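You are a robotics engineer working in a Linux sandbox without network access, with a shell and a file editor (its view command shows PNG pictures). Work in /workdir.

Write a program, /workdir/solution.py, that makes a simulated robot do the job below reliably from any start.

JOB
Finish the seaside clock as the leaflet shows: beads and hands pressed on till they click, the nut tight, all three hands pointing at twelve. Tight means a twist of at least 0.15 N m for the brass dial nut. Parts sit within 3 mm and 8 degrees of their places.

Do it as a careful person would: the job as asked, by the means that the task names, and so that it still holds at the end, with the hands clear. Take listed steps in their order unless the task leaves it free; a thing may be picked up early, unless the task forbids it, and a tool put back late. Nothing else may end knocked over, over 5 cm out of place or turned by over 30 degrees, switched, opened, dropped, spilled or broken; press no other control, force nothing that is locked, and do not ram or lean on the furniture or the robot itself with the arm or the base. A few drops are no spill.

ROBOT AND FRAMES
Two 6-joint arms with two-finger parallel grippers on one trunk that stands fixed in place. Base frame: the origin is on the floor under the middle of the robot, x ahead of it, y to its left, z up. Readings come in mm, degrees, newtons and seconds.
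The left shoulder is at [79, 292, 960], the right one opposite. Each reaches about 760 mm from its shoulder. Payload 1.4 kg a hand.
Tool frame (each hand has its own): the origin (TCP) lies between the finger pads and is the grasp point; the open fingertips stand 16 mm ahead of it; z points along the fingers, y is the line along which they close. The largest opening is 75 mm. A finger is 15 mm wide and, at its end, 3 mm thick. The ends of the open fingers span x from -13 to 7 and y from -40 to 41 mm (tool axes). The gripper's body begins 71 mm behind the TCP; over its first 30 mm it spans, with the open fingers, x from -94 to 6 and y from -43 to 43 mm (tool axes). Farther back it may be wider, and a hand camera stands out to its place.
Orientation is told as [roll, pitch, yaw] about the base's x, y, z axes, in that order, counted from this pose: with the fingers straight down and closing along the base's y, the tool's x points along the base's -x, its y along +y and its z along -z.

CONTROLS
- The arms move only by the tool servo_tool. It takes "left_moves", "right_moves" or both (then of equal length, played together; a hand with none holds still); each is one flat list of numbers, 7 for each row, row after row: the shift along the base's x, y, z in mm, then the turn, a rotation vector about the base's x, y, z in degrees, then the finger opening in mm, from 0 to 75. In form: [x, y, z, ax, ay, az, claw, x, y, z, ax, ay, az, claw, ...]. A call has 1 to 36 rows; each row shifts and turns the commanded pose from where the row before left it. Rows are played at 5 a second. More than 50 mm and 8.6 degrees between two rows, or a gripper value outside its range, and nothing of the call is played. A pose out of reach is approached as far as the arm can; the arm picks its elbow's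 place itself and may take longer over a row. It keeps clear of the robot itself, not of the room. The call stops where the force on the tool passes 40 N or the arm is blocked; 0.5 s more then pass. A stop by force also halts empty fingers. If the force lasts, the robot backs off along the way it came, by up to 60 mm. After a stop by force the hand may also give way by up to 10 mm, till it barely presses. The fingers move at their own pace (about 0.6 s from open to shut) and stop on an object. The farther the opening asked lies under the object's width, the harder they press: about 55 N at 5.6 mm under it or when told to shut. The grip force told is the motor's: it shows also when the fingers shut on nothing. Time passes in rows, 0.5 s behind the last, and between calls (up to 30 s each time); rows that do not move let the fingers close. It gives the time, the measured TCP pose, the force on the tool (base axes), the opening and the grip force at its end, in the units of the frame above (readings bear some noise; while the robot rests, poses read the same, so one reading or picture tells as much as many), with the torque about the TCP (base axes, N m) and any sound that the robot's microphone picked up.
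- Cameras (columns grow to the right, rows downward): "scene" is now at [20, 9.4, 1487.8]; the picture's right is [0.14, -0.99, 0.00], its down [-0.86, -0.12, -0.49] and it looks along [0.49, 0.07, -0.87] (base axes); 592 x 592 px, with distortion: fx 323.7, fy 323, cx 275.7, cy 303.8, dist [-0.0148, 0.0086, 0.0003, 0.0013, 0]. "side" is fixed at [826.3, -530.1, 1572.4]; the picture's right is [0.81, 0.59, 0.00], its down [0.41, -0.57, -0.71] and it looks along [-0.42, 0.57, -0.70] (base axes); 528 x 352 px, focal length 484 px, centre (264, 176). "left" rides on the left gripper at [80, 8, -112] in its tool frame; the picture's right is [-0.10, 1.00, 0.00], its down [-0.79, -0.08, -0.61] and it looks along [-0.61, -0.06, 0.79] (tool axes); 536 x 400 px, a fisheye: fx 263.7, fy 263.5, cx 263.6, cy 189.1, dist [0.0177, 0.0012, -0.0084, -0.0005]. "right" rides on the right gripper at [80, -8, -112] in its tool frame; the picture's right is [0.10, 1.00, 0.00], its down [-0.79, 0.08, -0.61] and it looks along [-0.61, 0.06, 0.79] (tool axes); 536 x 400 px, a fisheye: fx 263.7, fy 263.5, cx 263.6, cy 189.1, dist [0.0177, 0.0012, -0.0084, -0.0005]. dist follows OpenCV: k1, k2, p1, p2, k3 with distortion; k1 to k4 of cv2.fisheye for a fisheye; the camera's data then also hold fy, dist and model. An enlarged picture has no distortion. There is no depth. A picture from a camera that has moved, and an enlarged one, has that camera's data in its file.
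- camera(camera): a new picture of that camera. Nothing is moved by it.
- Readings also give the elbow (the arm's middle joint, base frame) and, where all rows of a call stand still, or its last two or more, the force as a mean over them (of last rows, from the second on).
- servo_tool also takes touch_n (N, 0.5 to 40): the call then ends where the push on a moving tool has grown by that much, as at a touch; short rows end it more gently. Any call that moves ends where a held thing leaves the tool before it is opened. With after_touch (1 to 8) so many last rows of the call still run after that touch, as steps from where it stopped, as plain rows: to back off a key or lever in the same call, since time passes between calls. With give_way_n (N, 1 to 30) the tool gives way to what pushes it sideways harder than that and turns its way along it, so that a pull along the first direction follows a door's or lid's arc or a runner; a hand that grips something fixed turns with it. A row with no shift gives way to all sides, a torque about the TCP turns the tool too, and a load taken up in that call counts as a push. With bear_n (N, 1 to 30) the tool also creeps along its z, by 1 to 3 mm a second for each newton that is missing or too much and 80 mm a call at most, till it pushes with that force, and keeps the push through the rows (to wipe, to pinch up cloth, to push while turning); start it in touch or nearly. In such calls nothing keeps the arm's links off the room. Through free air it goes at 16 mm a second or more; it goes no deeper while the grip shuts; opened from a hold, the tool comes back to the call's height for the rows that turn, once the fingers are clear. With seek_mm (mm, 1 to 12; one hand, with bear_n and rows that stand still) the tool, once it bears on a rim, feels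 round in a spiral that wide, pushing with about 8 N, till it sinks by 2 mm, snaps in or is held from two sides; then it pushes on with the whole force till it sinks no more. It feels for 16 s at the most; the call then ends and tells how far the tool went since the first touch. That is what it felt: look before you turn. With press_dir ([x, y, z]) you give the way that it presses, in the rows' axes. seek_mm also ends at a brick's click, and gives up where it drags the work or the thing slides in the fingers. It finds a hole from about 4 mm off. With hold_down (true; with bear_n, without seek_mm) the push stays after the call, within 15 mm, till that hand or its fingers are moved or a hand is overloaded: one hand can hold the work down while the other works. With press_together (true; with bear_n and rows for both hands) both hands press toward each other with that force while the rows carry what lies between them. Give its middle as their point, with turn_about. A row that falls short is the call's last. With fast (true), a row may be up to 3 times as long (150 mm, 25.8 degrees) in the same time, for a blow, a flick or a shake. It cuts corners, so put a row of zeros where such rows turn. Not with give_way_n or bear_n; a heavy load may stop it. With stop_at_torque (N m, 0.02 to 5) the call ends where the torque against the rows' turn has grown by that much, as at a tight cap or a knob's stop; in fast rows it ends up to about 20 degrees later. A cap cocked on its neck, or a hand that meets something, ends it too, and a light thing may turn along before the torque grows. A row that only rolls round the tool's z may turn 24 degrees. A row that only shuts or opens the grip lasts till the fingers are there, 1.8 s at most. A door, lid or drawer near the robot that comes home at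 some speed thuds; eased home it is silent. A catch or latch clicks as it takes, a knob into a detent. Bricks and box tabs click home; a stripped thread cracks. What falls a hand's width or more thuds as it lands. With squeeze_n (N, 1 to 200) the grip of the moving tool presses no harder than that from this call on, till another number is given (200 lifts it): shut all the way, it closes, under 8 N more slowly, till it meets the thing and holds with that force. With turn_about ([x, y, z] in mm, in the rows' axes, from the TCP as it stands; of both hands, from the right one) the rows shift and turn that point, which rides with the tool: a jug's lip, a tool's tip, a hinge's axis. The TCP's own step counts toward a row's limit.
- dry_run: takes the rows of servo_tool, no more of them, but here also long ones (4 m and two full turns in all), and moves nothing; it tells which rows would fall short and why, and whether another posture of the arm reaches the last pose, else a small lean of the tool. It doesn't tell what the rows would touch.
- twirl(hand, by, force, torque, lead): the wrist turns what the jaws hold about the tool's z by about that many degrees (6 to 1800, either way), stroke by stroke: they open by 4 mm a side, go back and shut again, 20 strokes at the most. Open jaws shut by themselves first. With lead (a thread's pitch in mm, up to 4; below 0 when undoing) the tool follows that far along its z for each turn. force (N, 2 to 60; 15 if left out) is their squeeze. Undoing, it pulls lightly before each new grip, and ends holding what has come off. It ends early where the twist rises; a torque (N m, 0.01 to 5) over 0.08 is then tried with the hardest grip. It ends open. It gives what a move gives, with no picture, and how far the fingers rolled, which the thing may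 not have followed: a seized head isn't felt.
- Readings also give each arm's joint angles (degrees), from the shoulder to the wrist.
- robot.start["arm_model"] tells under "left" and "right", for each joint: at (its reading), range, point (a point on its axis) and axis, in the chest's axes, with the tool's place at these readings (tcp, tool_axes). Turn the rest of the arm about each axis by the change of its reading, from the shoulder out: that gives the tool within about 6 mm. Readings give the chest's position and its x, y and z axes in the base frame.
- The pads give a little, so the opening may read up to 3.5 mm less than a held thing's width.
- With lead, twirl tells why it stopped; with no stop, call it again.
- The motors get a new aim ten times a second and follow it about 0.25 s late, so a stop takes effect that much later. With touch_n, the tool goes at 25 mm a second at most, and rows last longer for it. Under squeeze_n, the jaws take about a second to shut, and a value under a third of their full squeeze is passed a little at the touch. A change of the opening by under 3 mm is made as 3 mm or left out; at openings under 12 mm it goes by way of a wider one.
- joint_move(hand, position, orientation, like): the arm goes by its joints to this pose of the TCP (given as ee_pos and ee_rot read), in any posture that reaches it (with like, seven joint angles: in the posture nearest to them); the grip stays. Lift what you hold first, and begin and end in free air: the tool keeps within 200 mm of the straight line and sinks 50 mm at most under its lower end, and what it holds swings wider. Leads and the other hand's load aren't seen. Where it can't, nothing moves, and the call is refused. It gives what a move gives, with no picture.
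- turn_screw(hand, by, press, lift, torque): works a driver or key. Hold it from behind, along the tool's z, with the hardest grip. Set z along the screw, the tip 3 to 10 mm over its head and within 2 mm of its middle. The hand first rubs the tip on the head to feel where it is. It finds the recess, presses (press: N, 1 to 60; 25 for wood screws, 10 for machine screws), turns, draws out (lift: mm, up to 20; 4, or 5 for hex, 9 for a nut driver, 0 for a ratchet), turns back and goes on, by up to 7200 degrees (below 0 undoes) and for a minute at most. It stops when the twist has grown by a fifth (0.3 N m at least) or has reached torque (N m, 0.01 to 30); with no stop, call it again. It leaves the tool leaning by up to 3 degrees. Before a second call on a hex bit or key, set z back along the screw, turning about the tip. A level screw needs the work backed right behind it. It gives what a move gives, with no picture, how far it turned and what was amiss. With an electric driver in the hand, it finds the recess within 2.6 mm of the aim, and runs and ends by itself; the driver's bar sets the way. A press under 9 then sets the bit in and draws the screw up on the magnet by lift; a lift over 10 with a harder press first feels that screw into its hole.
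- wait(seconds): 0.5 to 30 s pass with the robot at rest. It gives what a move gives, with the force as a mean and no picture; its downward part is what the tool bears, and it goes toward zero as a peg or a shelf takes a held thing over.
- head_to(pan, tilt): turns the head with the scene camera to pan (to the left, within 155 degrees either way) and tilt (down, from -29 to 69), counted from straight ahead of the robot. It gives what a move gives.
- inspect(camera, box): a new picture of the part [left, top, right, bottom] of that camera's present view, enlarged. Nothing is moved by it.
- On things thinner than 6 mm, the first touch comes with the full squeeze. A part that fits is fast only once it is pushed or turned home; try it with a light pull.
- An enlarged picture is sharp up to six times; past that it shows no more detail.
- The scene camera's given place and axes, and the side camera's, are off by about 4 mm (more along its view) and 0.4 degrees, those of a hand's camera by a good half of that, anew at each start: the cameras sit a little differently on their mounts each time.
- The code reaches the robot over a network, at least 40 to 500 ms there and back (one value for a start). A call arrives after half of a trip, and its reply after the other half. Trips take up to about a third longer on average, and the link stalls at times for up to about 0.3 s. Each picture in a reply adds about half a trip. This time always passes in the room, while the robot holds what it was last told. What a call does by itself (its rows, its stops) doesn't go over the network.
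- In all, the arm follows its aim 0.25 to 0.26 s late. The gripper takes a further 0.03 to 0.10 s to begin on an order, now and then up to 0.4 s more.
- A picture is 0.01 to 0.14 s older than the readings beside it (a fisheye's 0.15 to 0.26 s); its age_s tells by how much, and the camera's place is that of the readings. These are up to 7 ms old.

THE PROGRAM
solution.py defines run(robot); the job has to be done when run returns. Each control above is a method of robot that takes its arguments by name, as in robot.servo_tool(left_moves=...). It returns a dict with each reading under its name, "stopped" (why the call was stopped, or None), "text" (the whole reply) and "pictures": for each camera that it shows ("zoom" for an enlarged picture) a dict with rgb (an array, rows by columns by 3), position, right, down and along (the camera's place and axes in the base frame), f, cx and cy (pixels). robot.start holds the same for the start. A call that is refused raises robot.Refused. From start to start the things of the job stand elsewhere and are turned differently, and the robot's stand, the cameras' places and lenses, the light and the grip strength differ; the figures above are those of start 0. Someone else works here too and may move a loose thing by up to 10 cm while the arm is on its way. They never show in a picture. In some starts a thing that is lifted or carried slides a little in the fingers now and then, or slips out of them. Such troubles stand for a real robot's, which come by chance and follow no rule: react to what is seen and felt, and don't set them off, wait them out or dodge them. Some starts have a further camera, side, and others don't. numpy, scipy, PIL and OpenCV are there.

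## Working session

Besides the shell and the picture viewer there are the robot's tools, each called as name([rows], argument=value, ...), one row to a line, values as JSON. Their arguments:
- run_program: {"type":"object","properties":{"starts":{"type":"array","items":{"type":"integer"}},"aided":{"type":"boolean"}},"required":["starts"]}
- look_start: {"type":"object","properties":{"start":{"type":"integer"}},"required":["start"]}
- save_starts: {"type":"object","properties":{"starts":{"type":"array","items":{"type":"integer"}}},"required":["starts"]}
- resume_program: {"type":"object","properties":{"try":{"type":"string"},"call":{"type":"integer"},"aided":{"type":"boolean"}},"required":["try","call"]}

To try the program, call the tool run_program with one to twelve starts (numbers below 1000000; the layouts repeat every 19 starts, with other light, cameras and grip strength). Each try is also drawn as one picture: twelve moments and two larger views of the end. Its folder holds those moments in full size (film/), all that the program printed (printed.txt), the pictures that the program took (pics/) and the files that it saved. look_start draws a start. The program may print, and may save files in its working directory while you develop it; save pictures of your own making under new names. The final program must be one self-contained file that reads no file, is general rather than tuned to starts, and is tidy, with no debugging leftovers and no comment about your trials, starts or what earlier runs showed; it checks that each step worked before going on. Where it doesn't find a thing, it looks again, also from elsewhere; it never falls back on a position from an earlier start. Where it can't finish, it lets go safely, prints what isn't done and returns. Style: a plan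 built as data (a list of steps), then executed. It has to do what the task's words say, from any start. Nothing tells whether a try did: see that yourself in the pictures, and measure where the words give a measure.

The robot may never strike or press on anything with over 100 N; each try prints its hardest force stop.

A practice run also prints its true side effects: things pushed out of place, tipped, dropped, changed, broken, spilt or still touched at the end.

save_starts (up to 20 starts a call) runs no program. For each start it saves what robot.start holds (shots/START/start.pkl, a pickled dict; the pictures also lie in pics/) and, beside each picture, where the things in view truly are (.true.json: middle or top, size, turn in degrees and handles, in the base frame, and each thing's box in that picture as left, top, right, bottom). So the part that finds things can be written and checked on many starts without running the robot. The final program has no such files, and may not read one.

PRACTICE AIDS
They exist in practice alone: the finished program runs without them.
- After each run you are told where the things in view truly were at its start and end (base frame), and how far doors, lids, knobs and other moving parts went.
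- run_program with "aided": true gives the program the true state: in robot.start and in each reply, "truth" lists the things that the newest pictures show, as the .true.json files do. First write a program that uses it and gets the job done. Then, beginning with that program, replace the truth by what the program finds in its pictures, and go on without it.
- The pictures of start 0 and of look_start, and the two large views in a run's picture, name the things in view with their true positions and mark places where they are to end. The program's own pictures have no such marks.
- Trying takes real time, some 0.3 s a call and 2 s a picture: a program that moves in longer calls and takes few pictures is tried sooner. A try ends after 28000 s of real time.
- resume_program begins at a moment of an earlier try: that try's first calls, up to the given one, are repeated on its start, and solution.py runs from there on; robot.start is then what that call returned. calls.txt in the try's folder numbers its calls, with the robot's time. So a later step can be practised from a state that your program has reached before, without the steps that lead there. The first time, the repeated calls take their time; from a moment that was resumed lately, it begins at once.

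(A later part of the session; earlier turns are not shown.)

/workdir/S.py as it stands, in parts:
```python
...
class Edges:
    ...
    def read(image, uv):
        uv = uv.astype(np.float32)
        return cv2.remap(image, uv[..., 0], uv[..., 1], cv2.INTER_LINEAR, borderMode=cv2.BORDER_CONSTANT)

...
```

run_program(starts=[209,210,211,212,213,214,215,216,217,218,219,220])

```text
start 209: the program ran to its end; ended at 1395 s after 1012 calls; force stops 0; side effects: none; picture: runs/041_start209/film.png
truly, at the start (base frame, mm): white dial collar middle [273.0, 404.0, 761.0], turned -82.0 degrees; red flower bead middle [407.0, -160.0, 757.0], turned -82.0 degrees; pink flower bead middle [355.0, -27.0, 757.0], turned -65.0 degrees; white flower bead middle [456.0, -44.0, 757.0], turned -82.0 degrees; yellow flower bead middle [302.0, -253.0, 746.0], turned 39.0 degrees; white flower bead middle [392.0, -53.0, 757.0], turned -82.0 degrees; pink flower bead middle [505.0, -87.0, 757.0], turned -175.0 degrees; yellow flower bead middle [522.0, -8.0, 757.0], turned 152.0 degrees; pink flower bead middle [385.0, -119.0, 757.0], turned 171.0 degrees; white flower bead middle [319.0, -129.0, 757.0], turned -80.0 degrees; yellow flower bead middle [286.0, -76.0, 757.0], turned 147.0 degrees; white flower bead middle [451.0, -212.0, 746.0], turned 70.0 degrees; pink flower bead middle [385.0, 0.0, 757.0], turned -82.0 degrees; brass dial nut middle [257.0, 253.0, 755.0], turned 163.0 degrees; hour hand middle [382.0, 444.0, 762.0], turned -82.0 degrees; minute hand middle [402.0, 381.0, 762.0], turned -82.0 degrees
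truly, at the end (base frame, mm): white dial collar middle [413.0, 152.0, 776.0], turned -161.0 degrees; red flower bead middle [490.0, 163.0, 779.0], turned -32.0 degrees; pink flower bead middle [352.0, 106.0, 779.0], turned -51.0 degrees; white flower bead middle [460.0, 92.0, 779.0], turned -52.0 degrees; yellow flower bead middle [403.0, 229.0, 779.0], turned 94.0 degrees; white flower bead middle [384.0, 82.0, 779.0], turned -66.0 degrees; pink flower bead middle [474.0, 200.0, 779.0], turned -135.0 degrees; yellow flower bead middle [423.0, 77.0, 779.0], turned 179.0 degrees; pink flower bead middle [342.0, 182.0, 779.0], turned -160.0 degrees; white flower bead middle [366.0, 214.0, 779.0], turned -39.0 degrees; yellow flower bead middle [337.0, 143.0, 779.0], turned 175.0 degrees; white flower bead middle [443.0, 224.0, 779.0], turned 99.0 degrees; pink flower bead middle [484.0, 124.0, 779.0], turned -32.0 degrees; brass dial nut middle [413.0, 153.0, 783.0], turned -161.0 degrees; hour hand middle [432.0, 155.0, 790.0], turned -83.0 degrees; minute hand middle [442.0, 157.0, 797.0], turned -83.0 degrees
The clock is finished.

start 210: the program ran to its end; ended at 1268 s after 972 calls; force stops 0; side effects: none; picture: runs/041_start210/film.png
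truly, at the start (base frame, mm): white dial collar middle [318.0, 248.0, 761.0], turned -85.0 degrees; red flower bead middle [423.0, -322.0, 757.0], turned -85.0 degrees; pink flower bead middle [282.0, -88.0, 757.0], turned 0.0 degrees; white flower bead middle [479.0, -209.0, 757.0], turned -85.0 degrees; yellow flower bead middle [359.0, -327.0, 757.0], turned -85.0 degrees; white flower bead middle [414.0, -214.0, 757.0], turned -85.0 degrees; pink flower bead middle [468.0, -267.0, 757.0], turned -71.0 degrees; yellow flower bead middle [506.0, -152.0, 757.0], turned -89.0 degrees; pink flower bead middle [432.0, -282.0, 757.0], turned -21.0 degrees; white flower bead middle [354.0, -274.0, 757.0], turned -85.0 degrees; yellow flower bead middle [311.0, -247.0, 757.0], turned -116.0 degrees; white flower bead middle [479.0, -331.0, 757.0], turned -20.0 degrees; pink flower bead middle [391.0, -152.0, 757.0], turned 52.0 degrees; brass dial nut middle [318.0, 199.0, 755.0], turned 89.0 degrees; hour hand middle [430.0, 283.0, 762.0], turned -85.0 degrees; minute hand middle [446.0, 219.0, 762.0], turned -85.0 degrees
truly, at the end (base frame, mm): white dial collar middle [444.0, -10.0, 776.0], turned -98.0 degrees; red flower bead middle [522.0, -4.0, 779.0], turned -64.0 degrees; pink flower bead middle [382.0, -54.0, 779.0], turned -25.0 degrees; white flower bead middle [489.0, -74.0, 779.0], turned -74.0 degrees; yellow flower bead middle [438.0, 66.0, 779.0], turned -36.0 degrees; white flower bead middle [412.0, -80.0, 779.0], turned -68.0 degrees; pink flower bead middle [375.0, 22.0, 779.0], turned -31.0 degrees; yellow flower bead middle [451.0, -87.0, 779.0], turned -82.0 degrees; pink flower bead middle [508.0, 33.0, 779.0], turned -3.0 degrees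; white flower bead middle [401.0, 53.0, 779.0], turned -46.0 degrees; yellow flower bead middle [368.0, -17.0, 779.0], turned -104.0 degrees; white flower bead middle [478.0, 59.0, 779.0], turned 22.0 degrees; pink flower bead middle [514.0, -43.0, 779.0], turned 41.0 degrees; brass dial nut middle [445.0, -11.0, 783.0], turned 77.0 degrees; hour hand middle [464.0, -9.0, 790.0], turned -84.0 degrees; minute hand middle [474.0, -8.0, 797.0], turned -85.0 degrees
The clock is finished.

start 211: the program ran to its end; ended at 1372 s after 1105 calls; force stops 0; side effects: none; picture: runs/041_start211/film.png
truly, at the start (base frame, mm): white dial collar middle [296.0, 385.0, 761.0], turned -92.0 degrees; red flower bead middle [415.0, -274.0, 746.0], turned 156.0 degrees; pink flower bead middle [185.0, 3.0, 746.0], turned -152.0 degrees; white flower bead middle [412.0, -77.0, 757.0], turned 179.0 degrees; yellow flower bead middle [243.0, -217.0, 757.0], turned 74.0 degrees; white flower bead middle [335.0, -86.0, 757.0], turned -92.0 degrees; pink flower bead middle [405.0, -123.0, 757.0], turned -119.0 degrees; yellow flower bead middle [438.0, -35.0, 757.0], turned 44.0 degrees; pink flower bead middle [353.0, -136.0, 757.0], turned 122.0 degrees; white flower bead middle [277.0, -159.0, 757.0], turned 23.0 degrees; yellow flower bead middle [225.0, -82.0, 757.0], turned 16.0 degrees; white flower bead middle [433.0, -184.0, 757.0], turned -80.0 degrees; pink flower bead middle [322.0, -49.0, 757.0], turned 129.0 degrees; brass dial nut middle [240.0, 249.0, 755.0], turned 110.0 degrees; hour hand middle [411.0, 406.0, 762.0], turned -92.0 degrees; minute hand middle [419.0, 341.0, 762.0], turned -92.0 degrees
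truly, at the end (base frame, mm): white dial collar middle [390.0, 111.0, 776.0], turned -156.0 degrees; red flower bead middle [467.0, 107.0, 779.0], turned -177.0 degrees; pink flower bead middle [459.0, 146.0, 779.0], turned -68.0 degrees; white flower bead middle [426.0, 42.0, 779.0], turned -154.0 degrees; yellow flower bead middle [394.0, 188.0, 779.0], turned 37.0 degrees; white flower bead middle [349.0, 46.0, 779.0], turned -80.0 degrees; pink flower bead middle [326.0, 152.0, 779.0], turned -88.0 degrees; yellow flower bead middle [387.0, 34.0, 779.0], turned 69.0 degrees; pink flower bead middle [322.0, 75.0, 779.0], turned 150.0 degrees; white flower bead middle [355.0, 179.0, 779.0], turned 80.0 degrees; yellow flower bead middle [314.0, 114.0, 779.0], turned -54.0 degrees; white flower bead middle [432.0, 176.0, 779.0], turned -46.0 degrees; pink flower bead middle [456.0, 69.0, 779.0], turned -162.0 degrees; brass dial nut middle [391.0, 111.0, 783.0], turned 142.0 degrees; hour hand middle [410.0, 110.0, 790.0], turned -92.0 degrees; minute hand middle [420.0, 110.0, 797.0], turned -92.0 degrees
The clock is finished.

start 212: the program ran to its end; ended at 1893 s after 1235 calls; force stops 0; side effects: none; picture: runs/041_start212/film.png
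truly, at the start (base frame, mm): white dial collar middle [359.0, 335.0, 761.0], turned -100.0 degrees; red flower bead middle [265.0, -252.0, 757.0], turned 49.0 degrees; pink flower bead middle [203.0, 26.0, 746.0], turned 137.0 degrees; white flower bead middle [370.0, -141.0, 757.0], turned -66.0 degrees; yellow flower bead middle [218.0, -272.0, 749.0], turned -9.0 degrees; white flower bead middle [300.0, -133.0, 757.0], turned 6.0 degrees; pink flower bead middle [421.0, -192.0, 757.0], turned -125.0 degrees; yellow flower bead middle [403.0, -95.0, 757.0], turned -100.0 degrees; pink flower bead middle [290.0, -178.0, 757.0], turned 173.0 degrees; white flower bead middle [241.0, -210.0, 757.0], turned 15.0 degrees; yellow flower bead middle [195.0, -106.0, 746.0], turned -93.0 degrees; white flower bead middle [375.0, -254.0, 757.0], turned -100.0 degrees; pink flower bead middle [357.0, -81.0, 757.0], turned -1.0 degrees; brass dial nut middle [270.0, 265.0, 751.0], turned 25.0 degrees; hour hand middle [475.0, 340.0, 762.0], turned -100.0 degrees; minute hand middle [474.0, 274.0, 762.0], turned -100.0 degrees
truly, at the end (base frame, mm): white dial collar middle [414.0, 51.0, 776.0], turned -146.0 degrees; red flower bead middle [490.0, 37.0, 779.0], turned 117.0 degrees; pink flower bead middle [487.0, 77.0, 779.0], turned 119.0 degrees; white flower bead middle [441.0, -22.0, 779.0], turned -73.0 degrees; yellow flower bead middle [428.0, 126.0, 779.0], turned -73.0 degrees; white flower bead middle [365.0, -9.0, 779.0], turned 16.0 degrees; pink flower bead middle [355.0, 100.0, 779.0], turned -90.0 degrees; yellow flower bead middle [401.0, -26.0, 779.0], turned -92.0 degrees; pink flower bead middle [342.0, 24.0, 779.0], turned 178.0 degrees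; white flower bead middle [388.0, 123.0, 779.0], turned 25.0 degrees; yellow flower bead middle [339.0, 64.0, 779.0], turned -30.0 degrees; white flower bead middle [464.0, 109.0, 779.0], turned -64.0 degrees; pink flower bead middle [474.0, 1.0, 779.0], turned 32.0 degrees; brass dial nut middle [414.0, 50.0, 783.0], turned 49.0 degrees; hour hand middle [433.0, 47.0, 790.0], turned -100.0 degrees; minute hand middle [443.0, 45.0, 797.0], turned -100.0 degrees
The clock is finished.

start 213: the program ran to its end; ended at 1387 s after 1026 calls; force stops 0; side effects: none; picture: runs/041_start213/film.png
truly, at the start (base frame, mm): white dial collar middle [430.0, 323.0, 761.0], turned -102.0 degrees; red flower bead middle [327.0, -263.0, 757.0], turned -14.0 degrees; pink flower bead middle [296.0, -83.0, 757.0], turned -106.0 degrees; white flower bead middle [463.0, -179.0, 757.0], turned 74.0 degrees; yellow flower bead middle [251.0, -245.0, 757.0], turned -78.0 degrees; white flower bead middle [386.0, -148.0, 757.0], turned -102.0 degrees; pink flower bead middle [496.0, -226.0, 757.0], turned -56.0 degrees; yellow flower bead middle [523.0, -134.0, 757.0], turned 89.0 degrees; pink flower bead middle [382.0, -197.0, 757.0], turned 113.0 degrees; white flower bead middle [322.0, -202.0, 757.0], turned -167.0 degrees; yellow flower bead middle [326.0, -155.0, 757.0], turned 19.0 degrees; white flower bead middle [409.0, -309.0, 746.0], turned -31.0 degrees; pink flower bead middle [433.0, -77.0, 757.0], turned 170.0 degrees; brass dial nut middle [390.0, 274.0, 755.0], turned -84.0 degrees; hour hand middle [547.0, 323.0, 762.0], turned -102.0 degrees; minute hand middle [543.0, 258.0, 762.0], turned -102.0 degrees
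truly, at the end (base frame, mm): white dial collar middle [476.0, 39.0, 776.0], turned -157.0 degrees; red flower bead middle [551.0, 22.0, 779.0], turned -19.0 degrees; pink flower bead middle [402.0, 16.0, 779.0], turned -109.0 degrees; white flower bead middle [499.0, -35.0, 779.0], turned 90.0 degrees; yellow flower bead middle [493.0, 114.0, 779.0], turned -49.0 degrees; white flower bead middle [424.0, -18.0, 779.0], turned -88.0 degrees; pink flower bead middle [419.0, 91.0, 779.0], turned -19.0 degrees; yellow flower bead middle [459.0, -36.0, 779.0], turned 132.0 degrees; pink flower bead middle [549.0, 62.0, 779.0], turned 129.0 degrees; white flower bead middle [453.0, 112.0, 779.0], turned -132.0 degrees; yellow flower bead middle [401.0, 56.0, 779.0], turned 33.0 degrees; white flower bead middle [528.0, 95.0, 779.0], turned 132.0 degrees; pink flower bead middle [533.0, -13.0, 779.0], turned 153.0 degrees; brass dial nut middle [476.0, 39.0, 783.0], turned -100.0 degrees; hour hand middle [495.0, 34.0, 790.0], turned -103.0 degrees; minute hand middle [505.0, 32.0, 797.0], turned -103.0 degrees
The clock is finished.

start 214: the program ran to its end; ended at 1987 s after 1333 calls; force stops 0; side effects: none; picture: runs/041_start214/film.png
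truly, at the start (base frame, mm): white dial collar middle [451.0, 222.0, 761.0], turned -90.0 degrees; red flower bead middle [488.0, -369.0, 757.0], turned -2.0 degrees; pink flower bead middle [366.0, -223.0, 746.0], turned 100.0 degrees; white flower bead middle [619.0, -250.0, 757.0], turned -5.0 degrees; yellow flower bead middle [464.0, -436.0, 746.0], turned 108.0 degrees; white flower bead middle [504.0, -247.0, 757.0], turned -90.0 degrees; pink flower bead middle [527.0, -341.0, 757.0], turned 167.0 degrees; yellow flower bead middle [547.0, -180.0, 757.0], turned 35.0 degrees; pink flower bead middle [491.0, -327.0, 757.0], turned 26.0 degrees; white flower bead middle [419.0, -352.0, 757.0], turned -123.0 degrees; yellow flower bead middle [439.0, -247.0, 757.0], turned -90.0 degrees; white flower bead middle [598.0, -420.0, 746.0], turned 96.0 degrees; pink flower bead middle [508.0, -211.0, 757.0], turned 11.0 degrees; brass dial nut middle [388.0, 51.0, 755.0], turned 173.0 degrees; hour hand middle [565.0, 246.0, 762.0], turned -90.0 degrees; minute hand middle [575.0, 181.0, 762.0], turned -90.0 degrees
truly, at the end (base frame, mm): white dial collar middle [550.0, -49.0, 776.0], turned -106.0 degrees; red flower bead middle [627.0, -50.0, 779.0], turned 30.0 degrees; pink flower bead middle [484.0, -88.0, 779.0], turned 129.0 degrees; white flower bead middle [512.0, -117.0, 779.0], turned 10.0 degrees; yellow flower bead middle [551.0, 27.0, 779.0], turned 159.0 degrees; white flower bead middle [589.0, -117.0, 779.0], turned -79.0 degrees; pink flower bead middle [617.0, -12.0, 779.0], turned -163.0 degrees; yellow flower bead middle [550.0, -127.0, 779.0], turned 41.0 degrees; pink flower bead middle [484.0, -11.0, 779.0], turned 62.0 degrees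; white flower bead middle [512.0, 17.0, 779.0], turned -81.0 degrees; yellow flower bead middle [473.0, -50.0, 779.0], turned -69.0 degrees; white flower bead middle [589.0, 17.0, 779.0], turned 155.0 degrees; pink flower bead middle [617.0, -89.0, 779.0], turned 17.0 degrees; brass dial nut middle [550.0, -50.0, 783.0], turned 89.0 degrees; hour hand middle [570.0, -50.0, 790.0], turned -90.0 degrees; minute hand middle [580.0, -50.0, 797.0], turned -90.0 degrees
The clock is finished.

start 215: the program ran to its end; ended at 1580 s after 1119 calls; force stops 0; side effects: none; picture: runs/041_start215/film.png
truly, at the start (base frame, mm): white dial collar middle [416.0, 283.0, 761.0], turned -91.0 degrees; red flower bead middle [445.0, -340.0, 746.0], turned -54.0 degrees; pink flower bead middle [341.0, -143.0, 757.0], turned 122.0 degrees; white flower bead middle [583.0, -168.0, 757.0], turned 175.0 degrees; yellow flower bead middle [359.0, -325.0, 757.0], turned 26.0 degrees; white flower bead middle [435.0, -177.0, 757.0], turned -83.0 degrees; pink flower bead middle [570.0, -269.0, 757.0], turned 13.0 degrees; yellow flower bead middle [578.0, -114.0, 757.0], turned 89.0 degrees; pink flower bead middle [484.0, -255.0, 757.0], turned -158.0 degrees; white flower bead middle [377.0, -248.0, 757.0], turned -171.0 degrees; yellow flower bead middle [394.0, -186.0, 757.0], turned -91.0 degrees; white flower bead middle [550.0, -310.0, 757.0], turned -178.0 degrees; pink flower bead middle [461.0, -133.0, 757.0], turned -91.0 degrees; brass dial nut middle [345.0, 76.0, 755.0], turned -176.0 degrees; hour hand middle [530.0, 305.0, 762.0], turned -91.0 degrees; minute hand middle [539.0, 240.0, 762.0], turned -91.0 degrees
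truly, at the end (base frame, mm): white dial collar middle [515.0, 12.0, 776.0], turned -122.0 degrees; red flower bead middle [591.0, 9.0, 779.0], turned 84.0 degrees; pink flower bead middle [446.0, -24.0, 779.0], turned 128.0 degrees; white flower bead middle [550.0, -56.0, 779.0], turned -174.0 degrees; yellow flower bead middle [437.0, 14.0, 779.0], turned 68.0 degrees; white flower bead middle [473.0, -54.0, 779.0], turned -71.0 degrees; pink flower bead middle [582.0, 48.0, 779.0], turned 47.0 degrees; yellow flower bead middle [517.0, 89.0, 779.0], turned 104.0 degrees; pink flower bead middle [449.0, 52.0, 779.0], turned -123.0 degrees; white flower bead middle [478.0, 80.0, 779.0], turned -139.0 degrees; yellow flower bead middle [511.0, -65.0, 779.0], turned -84.0 degrees; white flower bead middle [555.0, 77.0, 779.0], turned -139.0 degrees; pink flower bead middle [579.0, -29.0, 779.0], turned -88.0 degrees; brass dial nut middle [514.0, 12.0, 783.0], turned 175.0 degrees; hour hand middle [533.0, 11.0, 790.0], turned -92.0 degrees; minute hand middle [543.0, 11.0, 797.0], turned -92.0 degrees
The clock is finished.

start 216: the program ran to its end; ended at 1512 s after 997 calls; force stops 0; side effects: none; picture: runs/041_start216/film.png
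truly, at the start (base frame, mm): white dial collar middle [414.0, 177.0, 761.0], turned -99.0 degrees; red flower bead middle [362.0, -474.0, 746.0], turned 136.0 degrees; pink flower bead middle [315.0, -232.0, 757.0], turned -24.0 degrees; white flower bead middle [524.0, -307.0, 757.0], turned -118.0 degrees; yellow flower bead middle [267.0, -415.0, 757.0], turned -164.0 degrees; white flower bead middle [420.0, -308.0, 757.0], turned 139.0 degrees; pink flower bead middle [495.0, -391.0, 757.0], turned 125.0 degrees; yellow flower bead middle [491.0, -277.0, 757.0], turned -7.0 degrees; pink flower bead middle [388.0, -349.0, 757.0], turned -99.0 degrees; white flower bead middle [319.0, -400.0, 757.0], turned 2.0 degrees; yellow flower bead middle [281.0, -300.0, 757.0], turned -99.0 degrees; white flower bead middle [427.0, -438.0, 757.0], turned 23.0 degrees; pink flower bead middle [395.0, -268.0, 757.0], turned 77.0 degrees; brass dial nut middle [396.0, 130.0, 755.0], turned -125.0 degrees; hour hand middle [530.0, 184.0, 762.0], turned -99.0 degrees; minute hand middle [530.0, 118.0, 762.0], turned -99.0 degrees
truly, at the end (base frame, mm): white dial collar middle [477.0, -107.0, 776.0], turned -119.0 degrees; red flower bead middle [554.0, -118.0, 779.0], turned 156.0 degrees; pink flower bead middle [406.0, -135.0, 779.0], turned -11.0 degrees; white flower bead middle [506.0, -178.0, 779.0], turned -100.0 degrees; yellow flower bead middle [488.0, -31.0, 779.0], turned -72.0 degrees; white flower bead middle [430.0, -167.0, 779.0], turned 163.0 degrees; pink flower bead middle [417.0, -59.0, 779.0], turned 172.0 degrees; yellow flower bead middle [466.0, -183.0, 779.0], turned 6.0 degrees; pink flower bead middle [549.0, -78.0, 779.0], turned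 -106.0 degrees; white flower bead middle [449.0, -35.0, 779.0], turned 58.0 degrees; yellow flower bead middle [401.0, -96.0, 779.0], turned -23.0 degrees; white flower bead middle [525.0, -47.0, 779.0], turned 72.0 degrees; pink flower bead middle [538.0, -155.0, 779.0], turned 73.0 degrees; brass dial nut middle [477.0, -107.0, 783.0], turned -164.0 degrees; hour hand middle [496.0, -110.0, 790.0], turned -98.0 degrees; minute hand middle [506.0, -111.0, 797.0], turned -98.0 degrees
The clock is finished.

start 217: the program ran to its end; ended at 1514 s after 1059 calls; force stops 0; side effects: none; picture: runs/041_start217/film.png
truly, at the start (base frame, mm): white dial collar middle [291.0, 350.0, 761.0], turned -80.0 degrees; red flower bead middle [420.0, -243.0, 757.0], turned -51.0 degrees; pink flower bead middle [304.0, -103.0, 757.0], turned 110.0 degrees; white flower bead middle [536.0, -110.0, 757.0], turned 98.0 degrees; yellow flower bead middle [474.0, -274.0, 746.0], turned -42.0 degrees; white flower bead middle [459.0, -103.0, 757.0], turned -28.0 degrees; pink flower bead middle [556.0, -166.0, 757.0], turned 70.0 degrees; yellow flower bead middle [502.0, -20.0, 757.0], turned 15.0 degrees; pink flower bead middle [471.0, -155.0, 757.0], turned -143.0 degrees; white flower bead middle [360.0, -195.0, 757.0], turned -80.0 degrees; yellow flower bead middle [292.0, -184.0, 746.0], turned 176.0 degrees; white flower bead middle [577.0, -234.0, 746.0], turned 151.0 degrees; pink flower bead middle [430.0, -27.0, 757.0], turned -26.0 degrees; brass dial nut middle [235.0, 299.0, 755.0], turned -56.0 degrees; hour hand middle [398.0, 395.0, 762.0], turned -80.0 degrees; minute hand middle [420.0, 333.0, 762.0], turned -80.0 degrees
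truly, at the end (base frame, mm): white dial collar middle [442.0, 102.0, 776.0], turned -149.0 degrees; red flower bead middle [517.0, 116.0, 779.0], turned -19.0 degrees; pink flower bead middle [383.0, 53.0, 779.0], turned 116.0 degrees; white flower bead middle [416.0, 30.0, 779.0], turned 119.0 degrees; yellow flower bead middle [366.0, 89.0, 779.0], turned 6.0 degrees; white flower bead middle [492.0, 44.0, 779.0], turned -17.0 degrees; pink flower bead middle [500.0, 153.0, 779.0], turned 106.0 degrees; yellow flower bead middle [455.0, 27.0, 779.0], turned 21.0 degrees; pink flower bead middle [369.0, 129.0, 779.0], turned -108.0 degrees; white flower bead middle [392.0, 161.0, 779.0], turned -48.0 degrees; yellow flower bead middle [428.0, 178.0, 779.0], turned -138.0 degrees; white flower bead middle [468.0, 175.0, 779.0], turned -42.0 degrees; pink flower bead middle [514.0, 77.0, 779.0], turned 20.0 degrees; brass dial nut middle [442.0, 103.0, 783.0], turned -157.0 degrees; hour hand middle [461.0, 106.0, 790.0], turned -79.0 degrees; minute hand middle [471.0, 108.0, 797.0], turned -79.0 degrees
The clock is finished.

start 218: the program ran to its end; ended at 1728 s after 1096 calls; force stops 0; side effects: none; picture: runs/041_start218/film.png
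truly, at the start (base frame, mm): white dial collar middle [311.0, 289.0, 761.0], turned -78.0 degrees; red flower bead middle [529.0, -338.0, 746.0], turned 176.0 degrees; pink flower bead middle [359.0, -146.0, 757.0], turned -55.0 degrees; white flower bead middle [569.0, -137.0, 757.0], turned 96.0 degrees; yellow flower bead middle [380.0, -309.0, 757.0], turned 116.0 degrees; white flower bead middle [463.0, -158.0, 757.0], turned -78.0 degrees; pink flower bead middle [538.0, -211.0, 757.0], turned 139.0 degrees; yellow flower bead middle [530.0, -62.0, 757.0], turned 87.0 degrees; pink flower bead middle [474.0, -210.0, 757.0], turned -78.0 degrees; white flower bead middle [398.0, -239.0, 757.0], turned 69.0 degrees; yellow flower bead middle [332.0, -201.0, 746.0], turned 131.0 degrees; white flower bead middle [568.0, -311.0, 746.0], turned -159.0 degrees; pink flower bead middle [471.0, -110.0, 757.0], turned 58.0 degrees; brass dial nut middle [367.0, 163.0, 755.0], turned 133.0 degrees; hour hand middle [417.0, 338.0, 762.0], turned -78.0 degrees; minute hand middle [441.0, 276.0, 762.0], turned -78.0 degrees
truly, at the end (base frame, mm): white dial collar middle [471.0, 48.0, 776.0], turned -103.0 degrees; red flower bead middle [546.0, 63.0, 779.0], turned -144.0 degrees; pink flower bead middle [413.0, -3.0, 779.0], turned -42.0 degrees; white flower bead middle [522.0, -10.0, 779.0], turned 107.0 degrees; yellow flower bead middle [455.0, 123.0, 779.0], turned 162.0 degrees; white flower bead middle [446.0, -25.0, 779.0], turned -65.0 degrees; pink flower bead middle [528.0, 99.0, 779.0], turned 166.0 degrees; yellow flower bead middle [486.0, -28.0, 779.0], turned 93.0 degrees; pink flower bead middle [398.0, 72.0, 779.0], turned -43.0 degrees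; white flower bead middle [420.0, 105.0, 779.0], turned 109.0 degrees; yellow flower bead middle [395.0, 32.0, 779.0], turned 168.0 degrees; white flower bead middle [495.0, 121.0, 779.0], turned 79.0 degrees; pink flower bead middle [544.0, 23.0, 779.0], turned 62.0 degrees; brass dial nut middle [471.0, 48.0, 783.0], turned 124.0 degrees; hour hand middle [489.0, 52.0, 790.0], turned -78.0 degrees; minute hand middle [499.0, 54.0, 797.0], turned -78.0 degrees
The clock is finished.

start 219: the program ran to its end; ended at 1477 s after 1030 calls; force stops 0; side effects: none; picture: runs/041_start219/film.png
truly, at the start (base frame, mm): white dial collar middle [319.0, 275.0, 761.0], turned -91.0 degrees; red flower bead middle [346.0, -353.0, 746.0], turned 82.0 degrees; pink flower bead middle [321.0, -137.0, 757.0], turned 27.0 degrees; white flower bead middle [462.0, -193.0, 757.0], turned -70.0 degrees; yellow flower bead middle [296.0, -318.0, 757.0], turned -53.0 degrees; white flower bead middle [365.0, -195.0, 757.0], turned -91.0 degrees; pink flower bead middle [472.0, -275.0, 757.0], turned -7.0 degrees; yellow flower bead middle [431.0, -143.0, 757.0], turned -91.0 degrees; pink flower bead middle [364.0, -249.0, 757.0], turned -91.0 degrees; white flower bead middle [329.0, -254.0, 757.0], turned -12.0 degrees; yellow flower bead middle [232.0, -179.0, 751.0], turned -123.0 degrees; white flower bead middle [404.0, -362.0, 746.0], turned 80.0 degrees; pink flower bead middle [379.0, -146.0, 757.0], turned -75.0 degrees; brass dial nut middle [339.0, 212.0, 755.0], turned 7.0 degrees; hour hand middle [434.0, 297.0, 762.0], turned -91.0 degrees; minute hand middle [443.0, 232.0, 762.0], turned -91.0 degrees
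truly, at the end (base frame, mm): white dial collar middle [418.0, 4.0, 776.0], turned -124.0 degrees; red flower bead middle [495.0, 2.0, 779.0], turned 92.0 degrees; pink flower bead middle [350.0, -33.0, 779.0], turned 37.0 degrees; white flower bead middle [455.0, -64.0, 779.0], turned -71.0 degrees; yellow flower bead middle [341.0, 5.0, 779.0], turned -32.0 degrees; white flower bead middle [378.0, -62.0, 779.0], turned -74.0 degrees; pink flower bead middle [485.0, 40.0, 779.0], turned 11.0 degrees; yellow flower bead middle [416.0, -74.0, 779.0], turned -81.0 degrees; pink flower bead middle [352.0, 44.0, 779.0], turned -53.0 degrees; white flower bead middle [381.0, 71.0, 779.0], turned 24.0 degrees; yellow flower bead middle [420.0, 80.0, 779.0], turned -151.0 degrees; white flower bead middle [458.0, 69.0, 779.0], turned 133.0 degrees; pink flower bead middle [484.0, -37.0, 779.0], turned -99.0 degrees; brass dial nut middle [418.0, 3.0, 783.0], turned -16.0 degrees; hour hand middle [437.0, 3.0, 790.0], turned -92.0 degrees; minute hand middle [447.0, 2.0, 797.0], turned -92.0 degrees
The clock is finished.

start 220: the program ran to its end; ended at 1674 s after 979 calls; force stops 0; side effects: none; picture: runs/041_start220/film.png
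truly, at the start (base frame, mm): white dial collar middle [396.0, 206.0, 761.0], turned -100.0 degrees; red flower bead middle [355.0, -353.0, 757.0], turned 61.0 degrees; pink flower bead middle [289.0, -201.0, 757.0], turned 162.0 degrees; white flower bead middle [474.0, -250.0, 757.0], turned 6.0 degrees; yellow flower bead middle [316.0, -435.0, 746.0], turned -153.0 degrees; white flower bead middle [340.0, -272.0, 757.0], turned -155.0 degrees; pink flower bead middle [453.0, -342.0, 757.0], turned -121.0 degrees; yellow flower bead middle [430.0, -219.0, 757.0], turned 14.0 degrees; pink flower bead middle [387.0, -301.0, 757.0], turned 15.0 degrees; white flower bead middle [264.0, -294.0, 757.0], turned 159.0 degrees; yellow flower bead middle [303.0, -254.0, 757.0], turned -100.0 degrees; white flower bead middle [407.0, -452.0, 746.0], turned 29.0 degrees; pink flower bead middle [377.0, -212.0, 757.0], turned -100.0 degrees; brass dial nut middle [326.0, 178.0, 755.0], turned -99.0 degrees; hour hand middle [513.0, 210.0, 762.0], turned -100.0 degrees; minute hand middle [511.0, 145.0, 762.0], turned -100.0 degrees
truly, at the end (base frame, mm): white dial collar middle [451.0, -80.0, 776.0], turned -127.0 degrees; red flower bead middle [527.0, -92.0, 779.0], turned 64.0 degrees; pink flower bead middle [379.0, -106.0, 779.0], turned 153.0 degrees; white flower bead middle [477.0, -151.0, 779.0], turned 3.0 degrees; yellow flower bead middle [464.0, -3.0, 779.0], turned -87.0 degrees; white flower bead middle [402.0, -138.0, 779.0], turned -135.0 degrees; pink flower bead middle [523.0, -52.0, 779.0], turned -117.0 degrees; yellow flower bead middle [438.0, -155.0, 779.0], turned 22.0 degrees; pink flower bead middle [392.0, -30.0, 779.0], turned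 54.0 degrees; white flower bead middle [424.0, -7.0, 779.0], turned -106.0 degrees; yellow flower bead middle [375.0, -66.0, 779.0], turned -86.0 degrees; white flower bead middle [500.0, -20.0, 779.0], turned 86.0 degrees; pink flower bead middle [510.0, -128.0, 779.0], turned -123.0 degrees; brass dial nut middle [451.0, -79.0, 783.0], turned -109.0 degrees; hour hand middle [470.0, -82.0, 790.0], turned -100.0 degrees; minute hand middle [480.0, -84.0, 797.0], turned -100.0 degrees
The clock is finished.
```

```bash
cd /workdir && cmp solution.py S.py && cmp solution.py runs/041_start209/solution.py && echo same; ls runs/041_start209 runs/041_start209/film; ls runs/041_start209/pics | tail -6; ls runs/041_start209/pics | wc -l; head -c 900 runs/041_start209/calls.txt; echo; tail -8 runs/041_start209/calls.txt | cut -c1-300; grep -c -i "snap\|heard" runs/041_start209/calls.txt
```

```text
same
runs/041_start209:
calls.txt
film
film.png
pics
printed.txt
solution.py

runs/041_start209/film:
00_0s.png
01_43s.png
02_82s.png
03_137s.png
04_221s.png
05_343s.png
06_474s.png
07_656s.png
08_808s.png
09_1002s.png
10_1181s.png
11_1395s.png
993_zoom.json
993_zoom.png
994_zoom.json
994_zoom.png
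995_zoom.json
995_zoom.png
702
1 1.8 s servo_tool
2 3.1 s servo_tool
3 3.3 s inspect
4 5.1 s servo_tool
5 5.2 s inspect
6 6.8 s servo_tool
7 7.0 s inspect
8 8.6 s servo_tool
9 8.8 s inspect
10 9.1 s dry_run
11 11.6 s servo_tool
12 13.2 s servo_tool
13 14.5 s servo_tool
14 14.7 s inspect
15 16.5 s servo_tool
16 16.6 s inspect
17 18.2 s servo_tool
18 18.4 s inspect
19 20.4 s servo_tool
20 20.6 s inspect
21 20.9 s dry_run
22 23.4 s servo_tool
23 23.5 s camera
24 23.8 s inspect
25 28.4 s servo_tool
26 28.5 s inspect
27 30.7 s servo_tool
28 30.9 s inspect
29 33.3 s servo_tool
30 33.5 s inspect
31 36.7 s servo_tool
32 36.9 s inspect
33 39.1 s servo_tool
34 39.3 s inspect
35 42.8 s servo_tool
36 42.9 s inspect
37 43.5 s dry_run
38 47.4 s servo_tool
39 52.2 s servo_tool
40 52.3 s inspect
41 54.8 s servo_tool
42 54.9 s inspect
43 57.3 s servo_tool
44 57.5 s inspect
45 60.8 s servo_tool
46 60.9 s inspect
47 63.4 s servo_tool
48
1005 1387.1 s servo_tool
1006 1388.6 s servo_tool
1007 1388.7 s inspect
1008 1389.3 s inspect
1009 1389.6 s inspect
1010 1389.9 s inspect
1011 1390.4 s dry_run
1012 1394.5 s servo_tool
0
```

View /workdir/runs/041_start220/film.png

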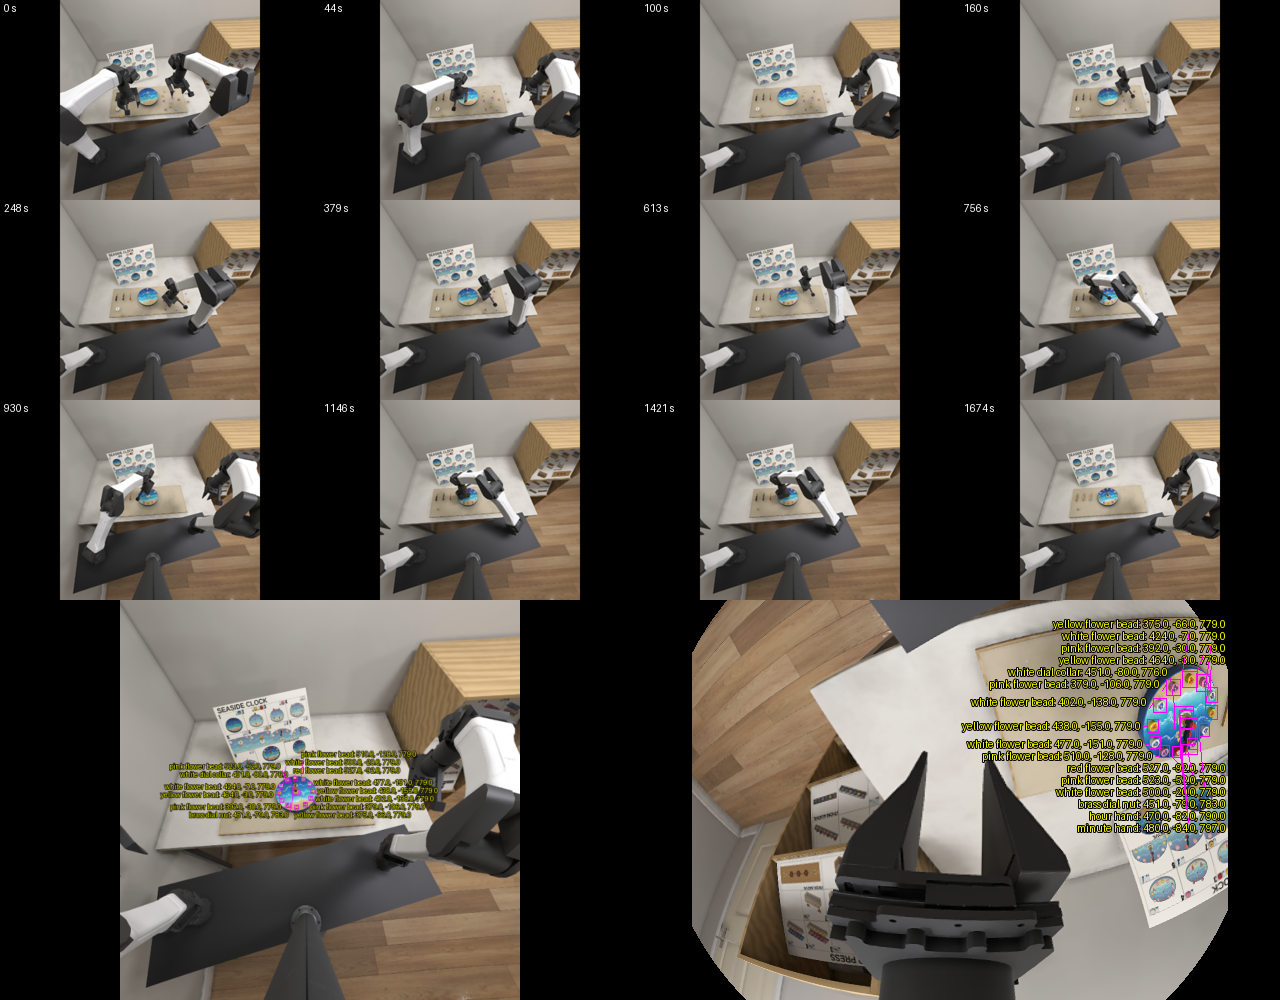

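```bash
cd /workdir && cat > t62.py <<'E'
import glob,sys,os,cv2,numpy as np
tiles=[]
for d in sorted(glob.glob('runs/%s_start*'%sys.argv[1])):
    fs=sorted(glob.glob(d+'/pics/*_zoom.png'),key=lambda f:int(os.path.basename(f).split('_')[0]))
    im=cv2.resize(cv2.imread(fs[-1]),(320,320),interpolation=cv2.INTER_AREA)
    cv2.putText(im,d[-3:],(4,20),0,0.7,(0,255,255),2); tiles.append(im)
    print(d,os.path.basename(fs[-1]),sum(1 for _ in open(d+'/calls.txt')),open(d+'/printed.txt').read().strip())
while len(tiles)%4: tiles.append(tiles[0]*0)
cv2.imwrite('pics/ends.png',np.vstack([np.hstack(tiles[k:k+4]) for k in range(0,len(tiles),4)]))
E
python3 t62.py 041
```

```text
runs/041_start209 1073_zoom.png 1012 The clock is finished.
runs/041_start210 1032_zoom.png 972 The clock is finished.
runs/041_start211 1165_zoom.png 1105 The clock is finished.
runs/041_start212 1301_zoom.png 1235 The clock is finished.
runs/041_start213 1086_zoom.png 1026 The clock is finished.
runs/041_start214 1401_zoom.png 1333 The clock is finished.
runs/041_start215 1183_zoom.png 1119 The clock is finished.
runs/041_start216 1058_zoom.png 997 The clock is finished.
runs/041_start217 1121_zoom.png 1059 The clock is finished.
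runs/041_start218 1160_zoom.png 1096 The clock is finished.
runs/041_start219 1092_zoom.png 1030 The clock is finished.
runs/041_start220 1044_zoom.png 979 The clock is finished.
```

View /workdir/pics/ends.png

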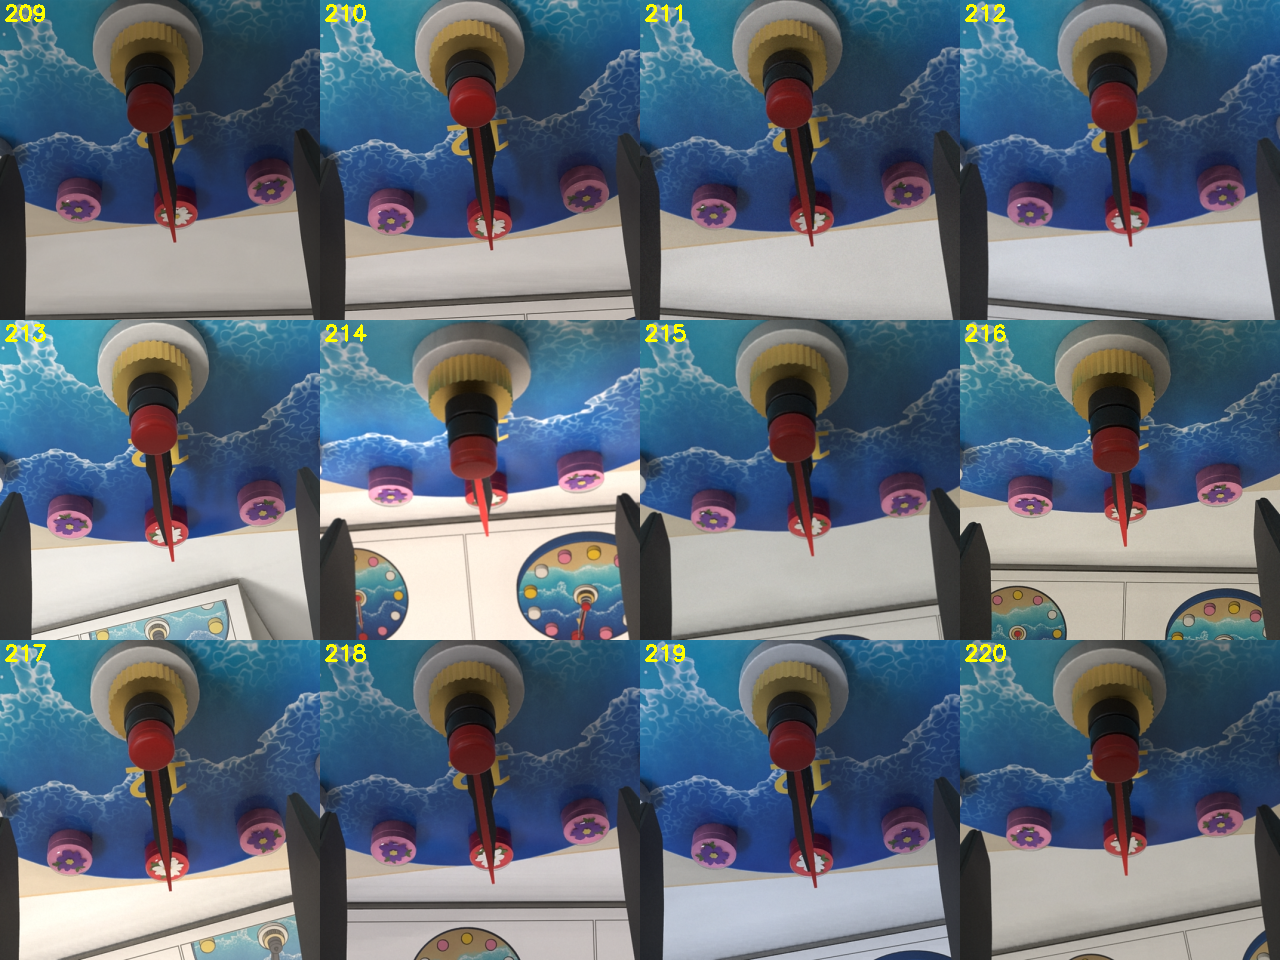

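```bash
cd /workdir && for d in runs/041_start*; do echo "$d wide scene looks: $(grep ' camera' $d/calls.txt | cut -d' ' -f1 | tr '\n' ' ') | other: $(cut -d' ' -f4- $d/calls.txt | sort | uniq -c | grep -v ' servo_tool$\| inspect$\| dry_run$\| camera$' | tr -s ' ' | tr '\n' ';' | cut -c1-260)"; done; echo; echo "logged batch before (039):"; for d in runs/039_start*; do echo "$d snaps $(grep HEARD $d/log.txt | grep -c snap) other: $(grep HEARD $d/log.txt | grep -v snap | tr -s ' ' | tr '\n' ';' | cut -c1-120) $(grep twist $d/log.txt | tr -s ' ' | tr '\n' ' ')"; done
```

```text
runs/041_start209 wide scene looks: 23  | other: 
runs/041_start210 wide scene looks: 19  | other: 
runs/041_start211 wide scene looks: 19  | other: 
runs/041_start212 wide scene looks: 19  | other: 
runs/041_start213 wide scene looks: 19  | other: 
runs/041_start214 wide scene looks: 19 1261  | other: 
runs/041_start215 wide scene looks: 19  | other: 
runs/041_start216 wide scene looks: 19 922  | other: 
runs/041_start217 wide scene looks: 23  | other: 
runs/041_start218 wide scene looks: 21  | other: 
runs/041_start219 wide scene looks: 19  | other: 
runs/041_start220 wide scene looks: 21  | other: 

logged batch before (039):
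runs/039_start190 snaps 15 other:   twist 0.38 
runs/039_start191 snaps 15 other:   twist 0.37 
runs/039_start192 snaps 15 other:   twist 0.59 
runs/039_start193 snaps 15 other:   twist 0.4 
runs/039_start194 snaps 15 other:   twist 0.51 
runs/039_start195 snaps 15 other:   twist 0.43 
runs/039_start197 snaps 15 other:   twist 0.39 
runs/039_start199 snaps 15 other:   twist 0.35 
runs/039_start201 snaps 15 other:   twist 0.37 
runs/039_start204 snaps 15 other:   twist 0.4 
runs/039_start205 snaps 15 other:   twist 0.37 
runs/039_start206 snaps 15 other:   twist 0.35 
```

```bash
cd /workdir && cat > t63.py <<'E'
import glob,os,cv2,numpy as np
num=lambda f:int(os.path.basename(f).split('_')[0])
for s in (214,216):
    d='runs/041_start%d'%s
    calls=[l.split() for l in open(d+'/calls.txt')]
    cam=[k for k,c in enumerate(calls) if c[3]=='camera'][-1]
    n=sum(c[3]=='inspect' for c in calls[:cam])
    fs=sorted(glob.glob(d+'/pics/*_zoom.png'),key=num)
    print(s,n,len(fs),sum(c[3]=='inspect' for c in calls))
    tiles=[]
    for k in list(range(n-12,n))+[n]+list(range(n+11,n+22)):
        im=cv2.resize(cv2.imread(fs[k]),(220,220),interpolation=cv2.INTER_AREA)
        cv2.putText(im,'%d%s'%(num(fs[k]),' R' if k==n else ''),(4,18),0,0.55,(0,255,255),2); tiles.append(im)
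    cv2.imwrite('pics/rec%d.png'%s,np.vstack([np.hstack(tiles[k:k+6]) for k in range(0,24,6)]))
E
python3 t63.py
```

```text
214 375 409 409
216 323 357 357
```

View /workdir/pics/rec214.png

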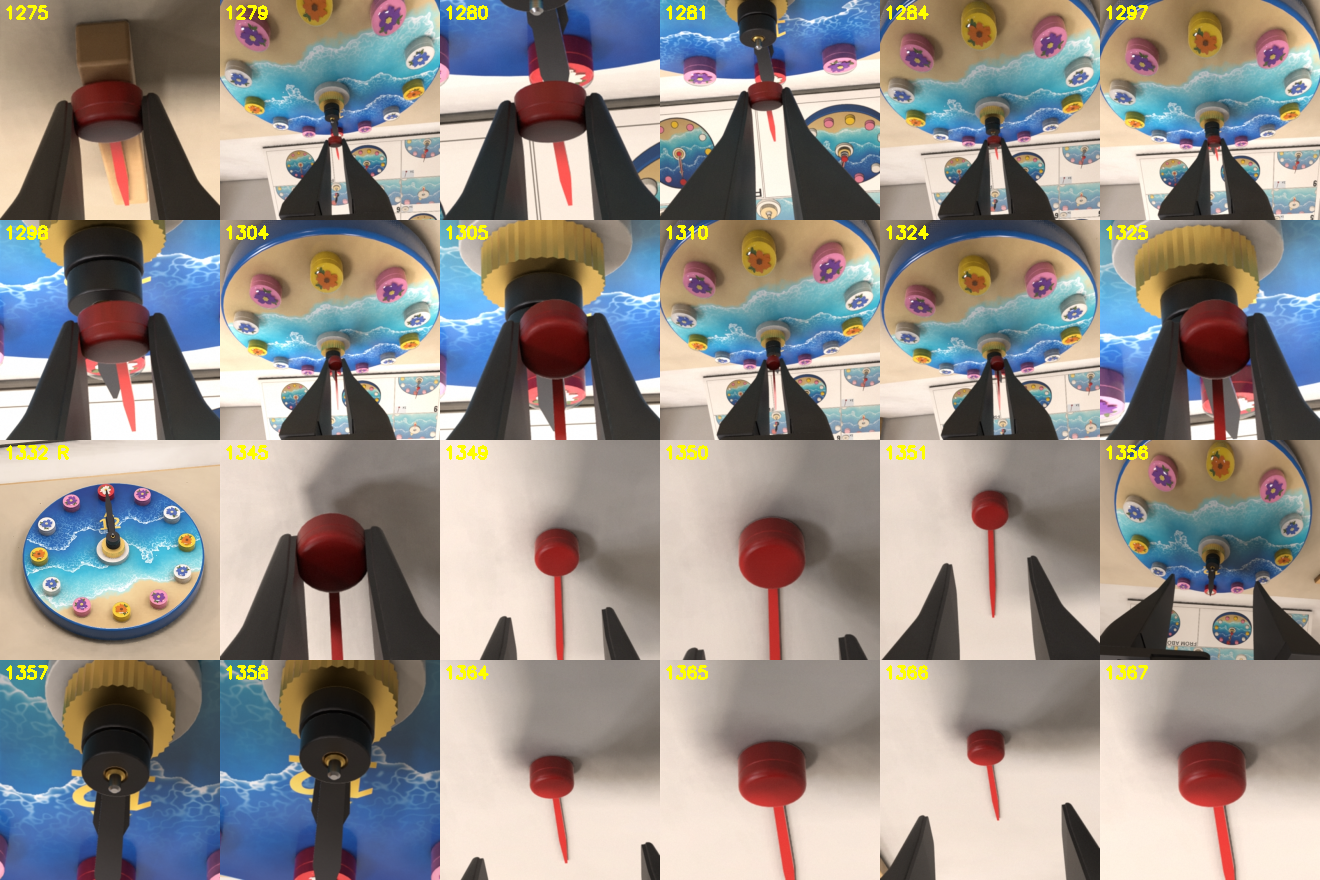

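View /workdir/pics/rec216.png

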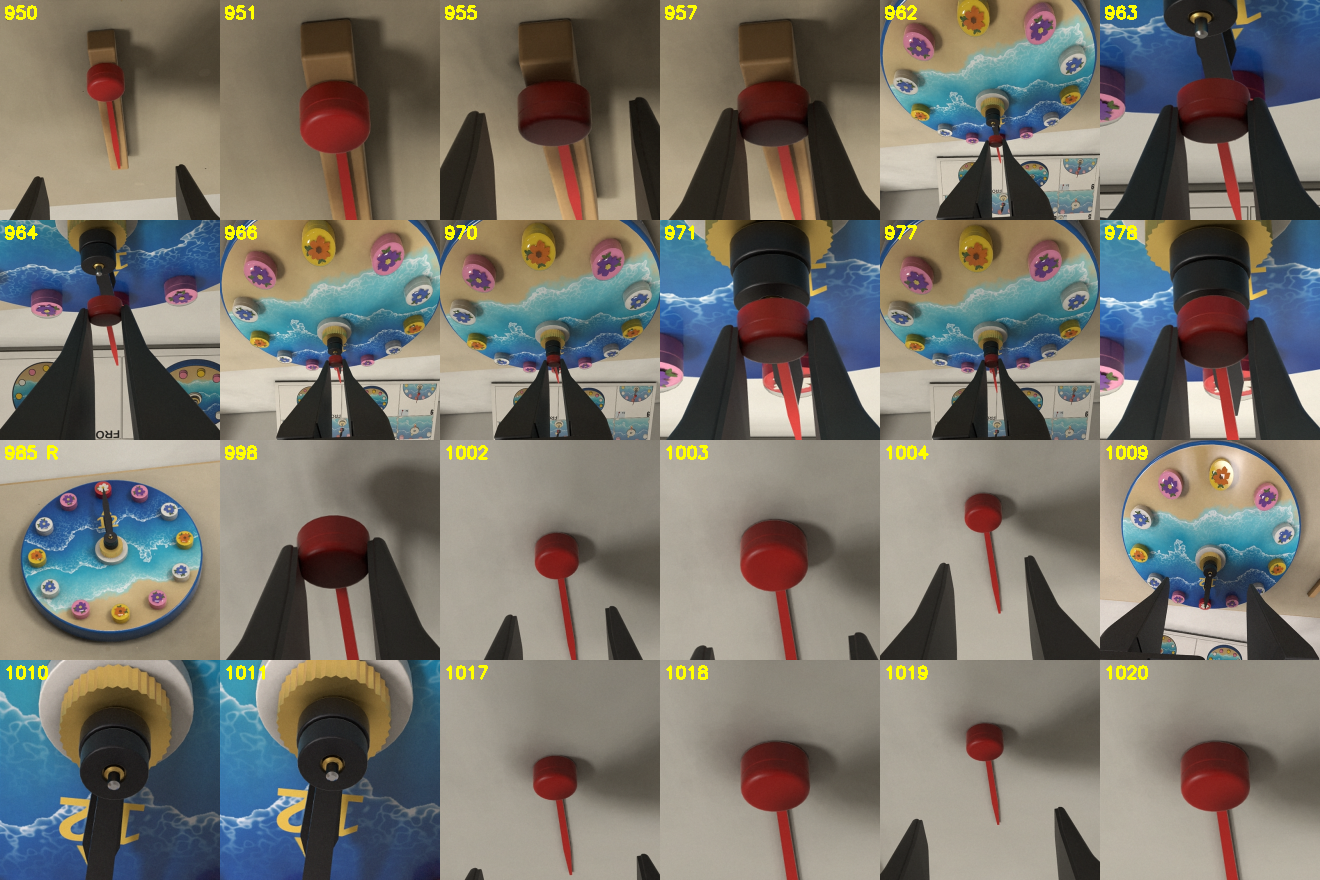

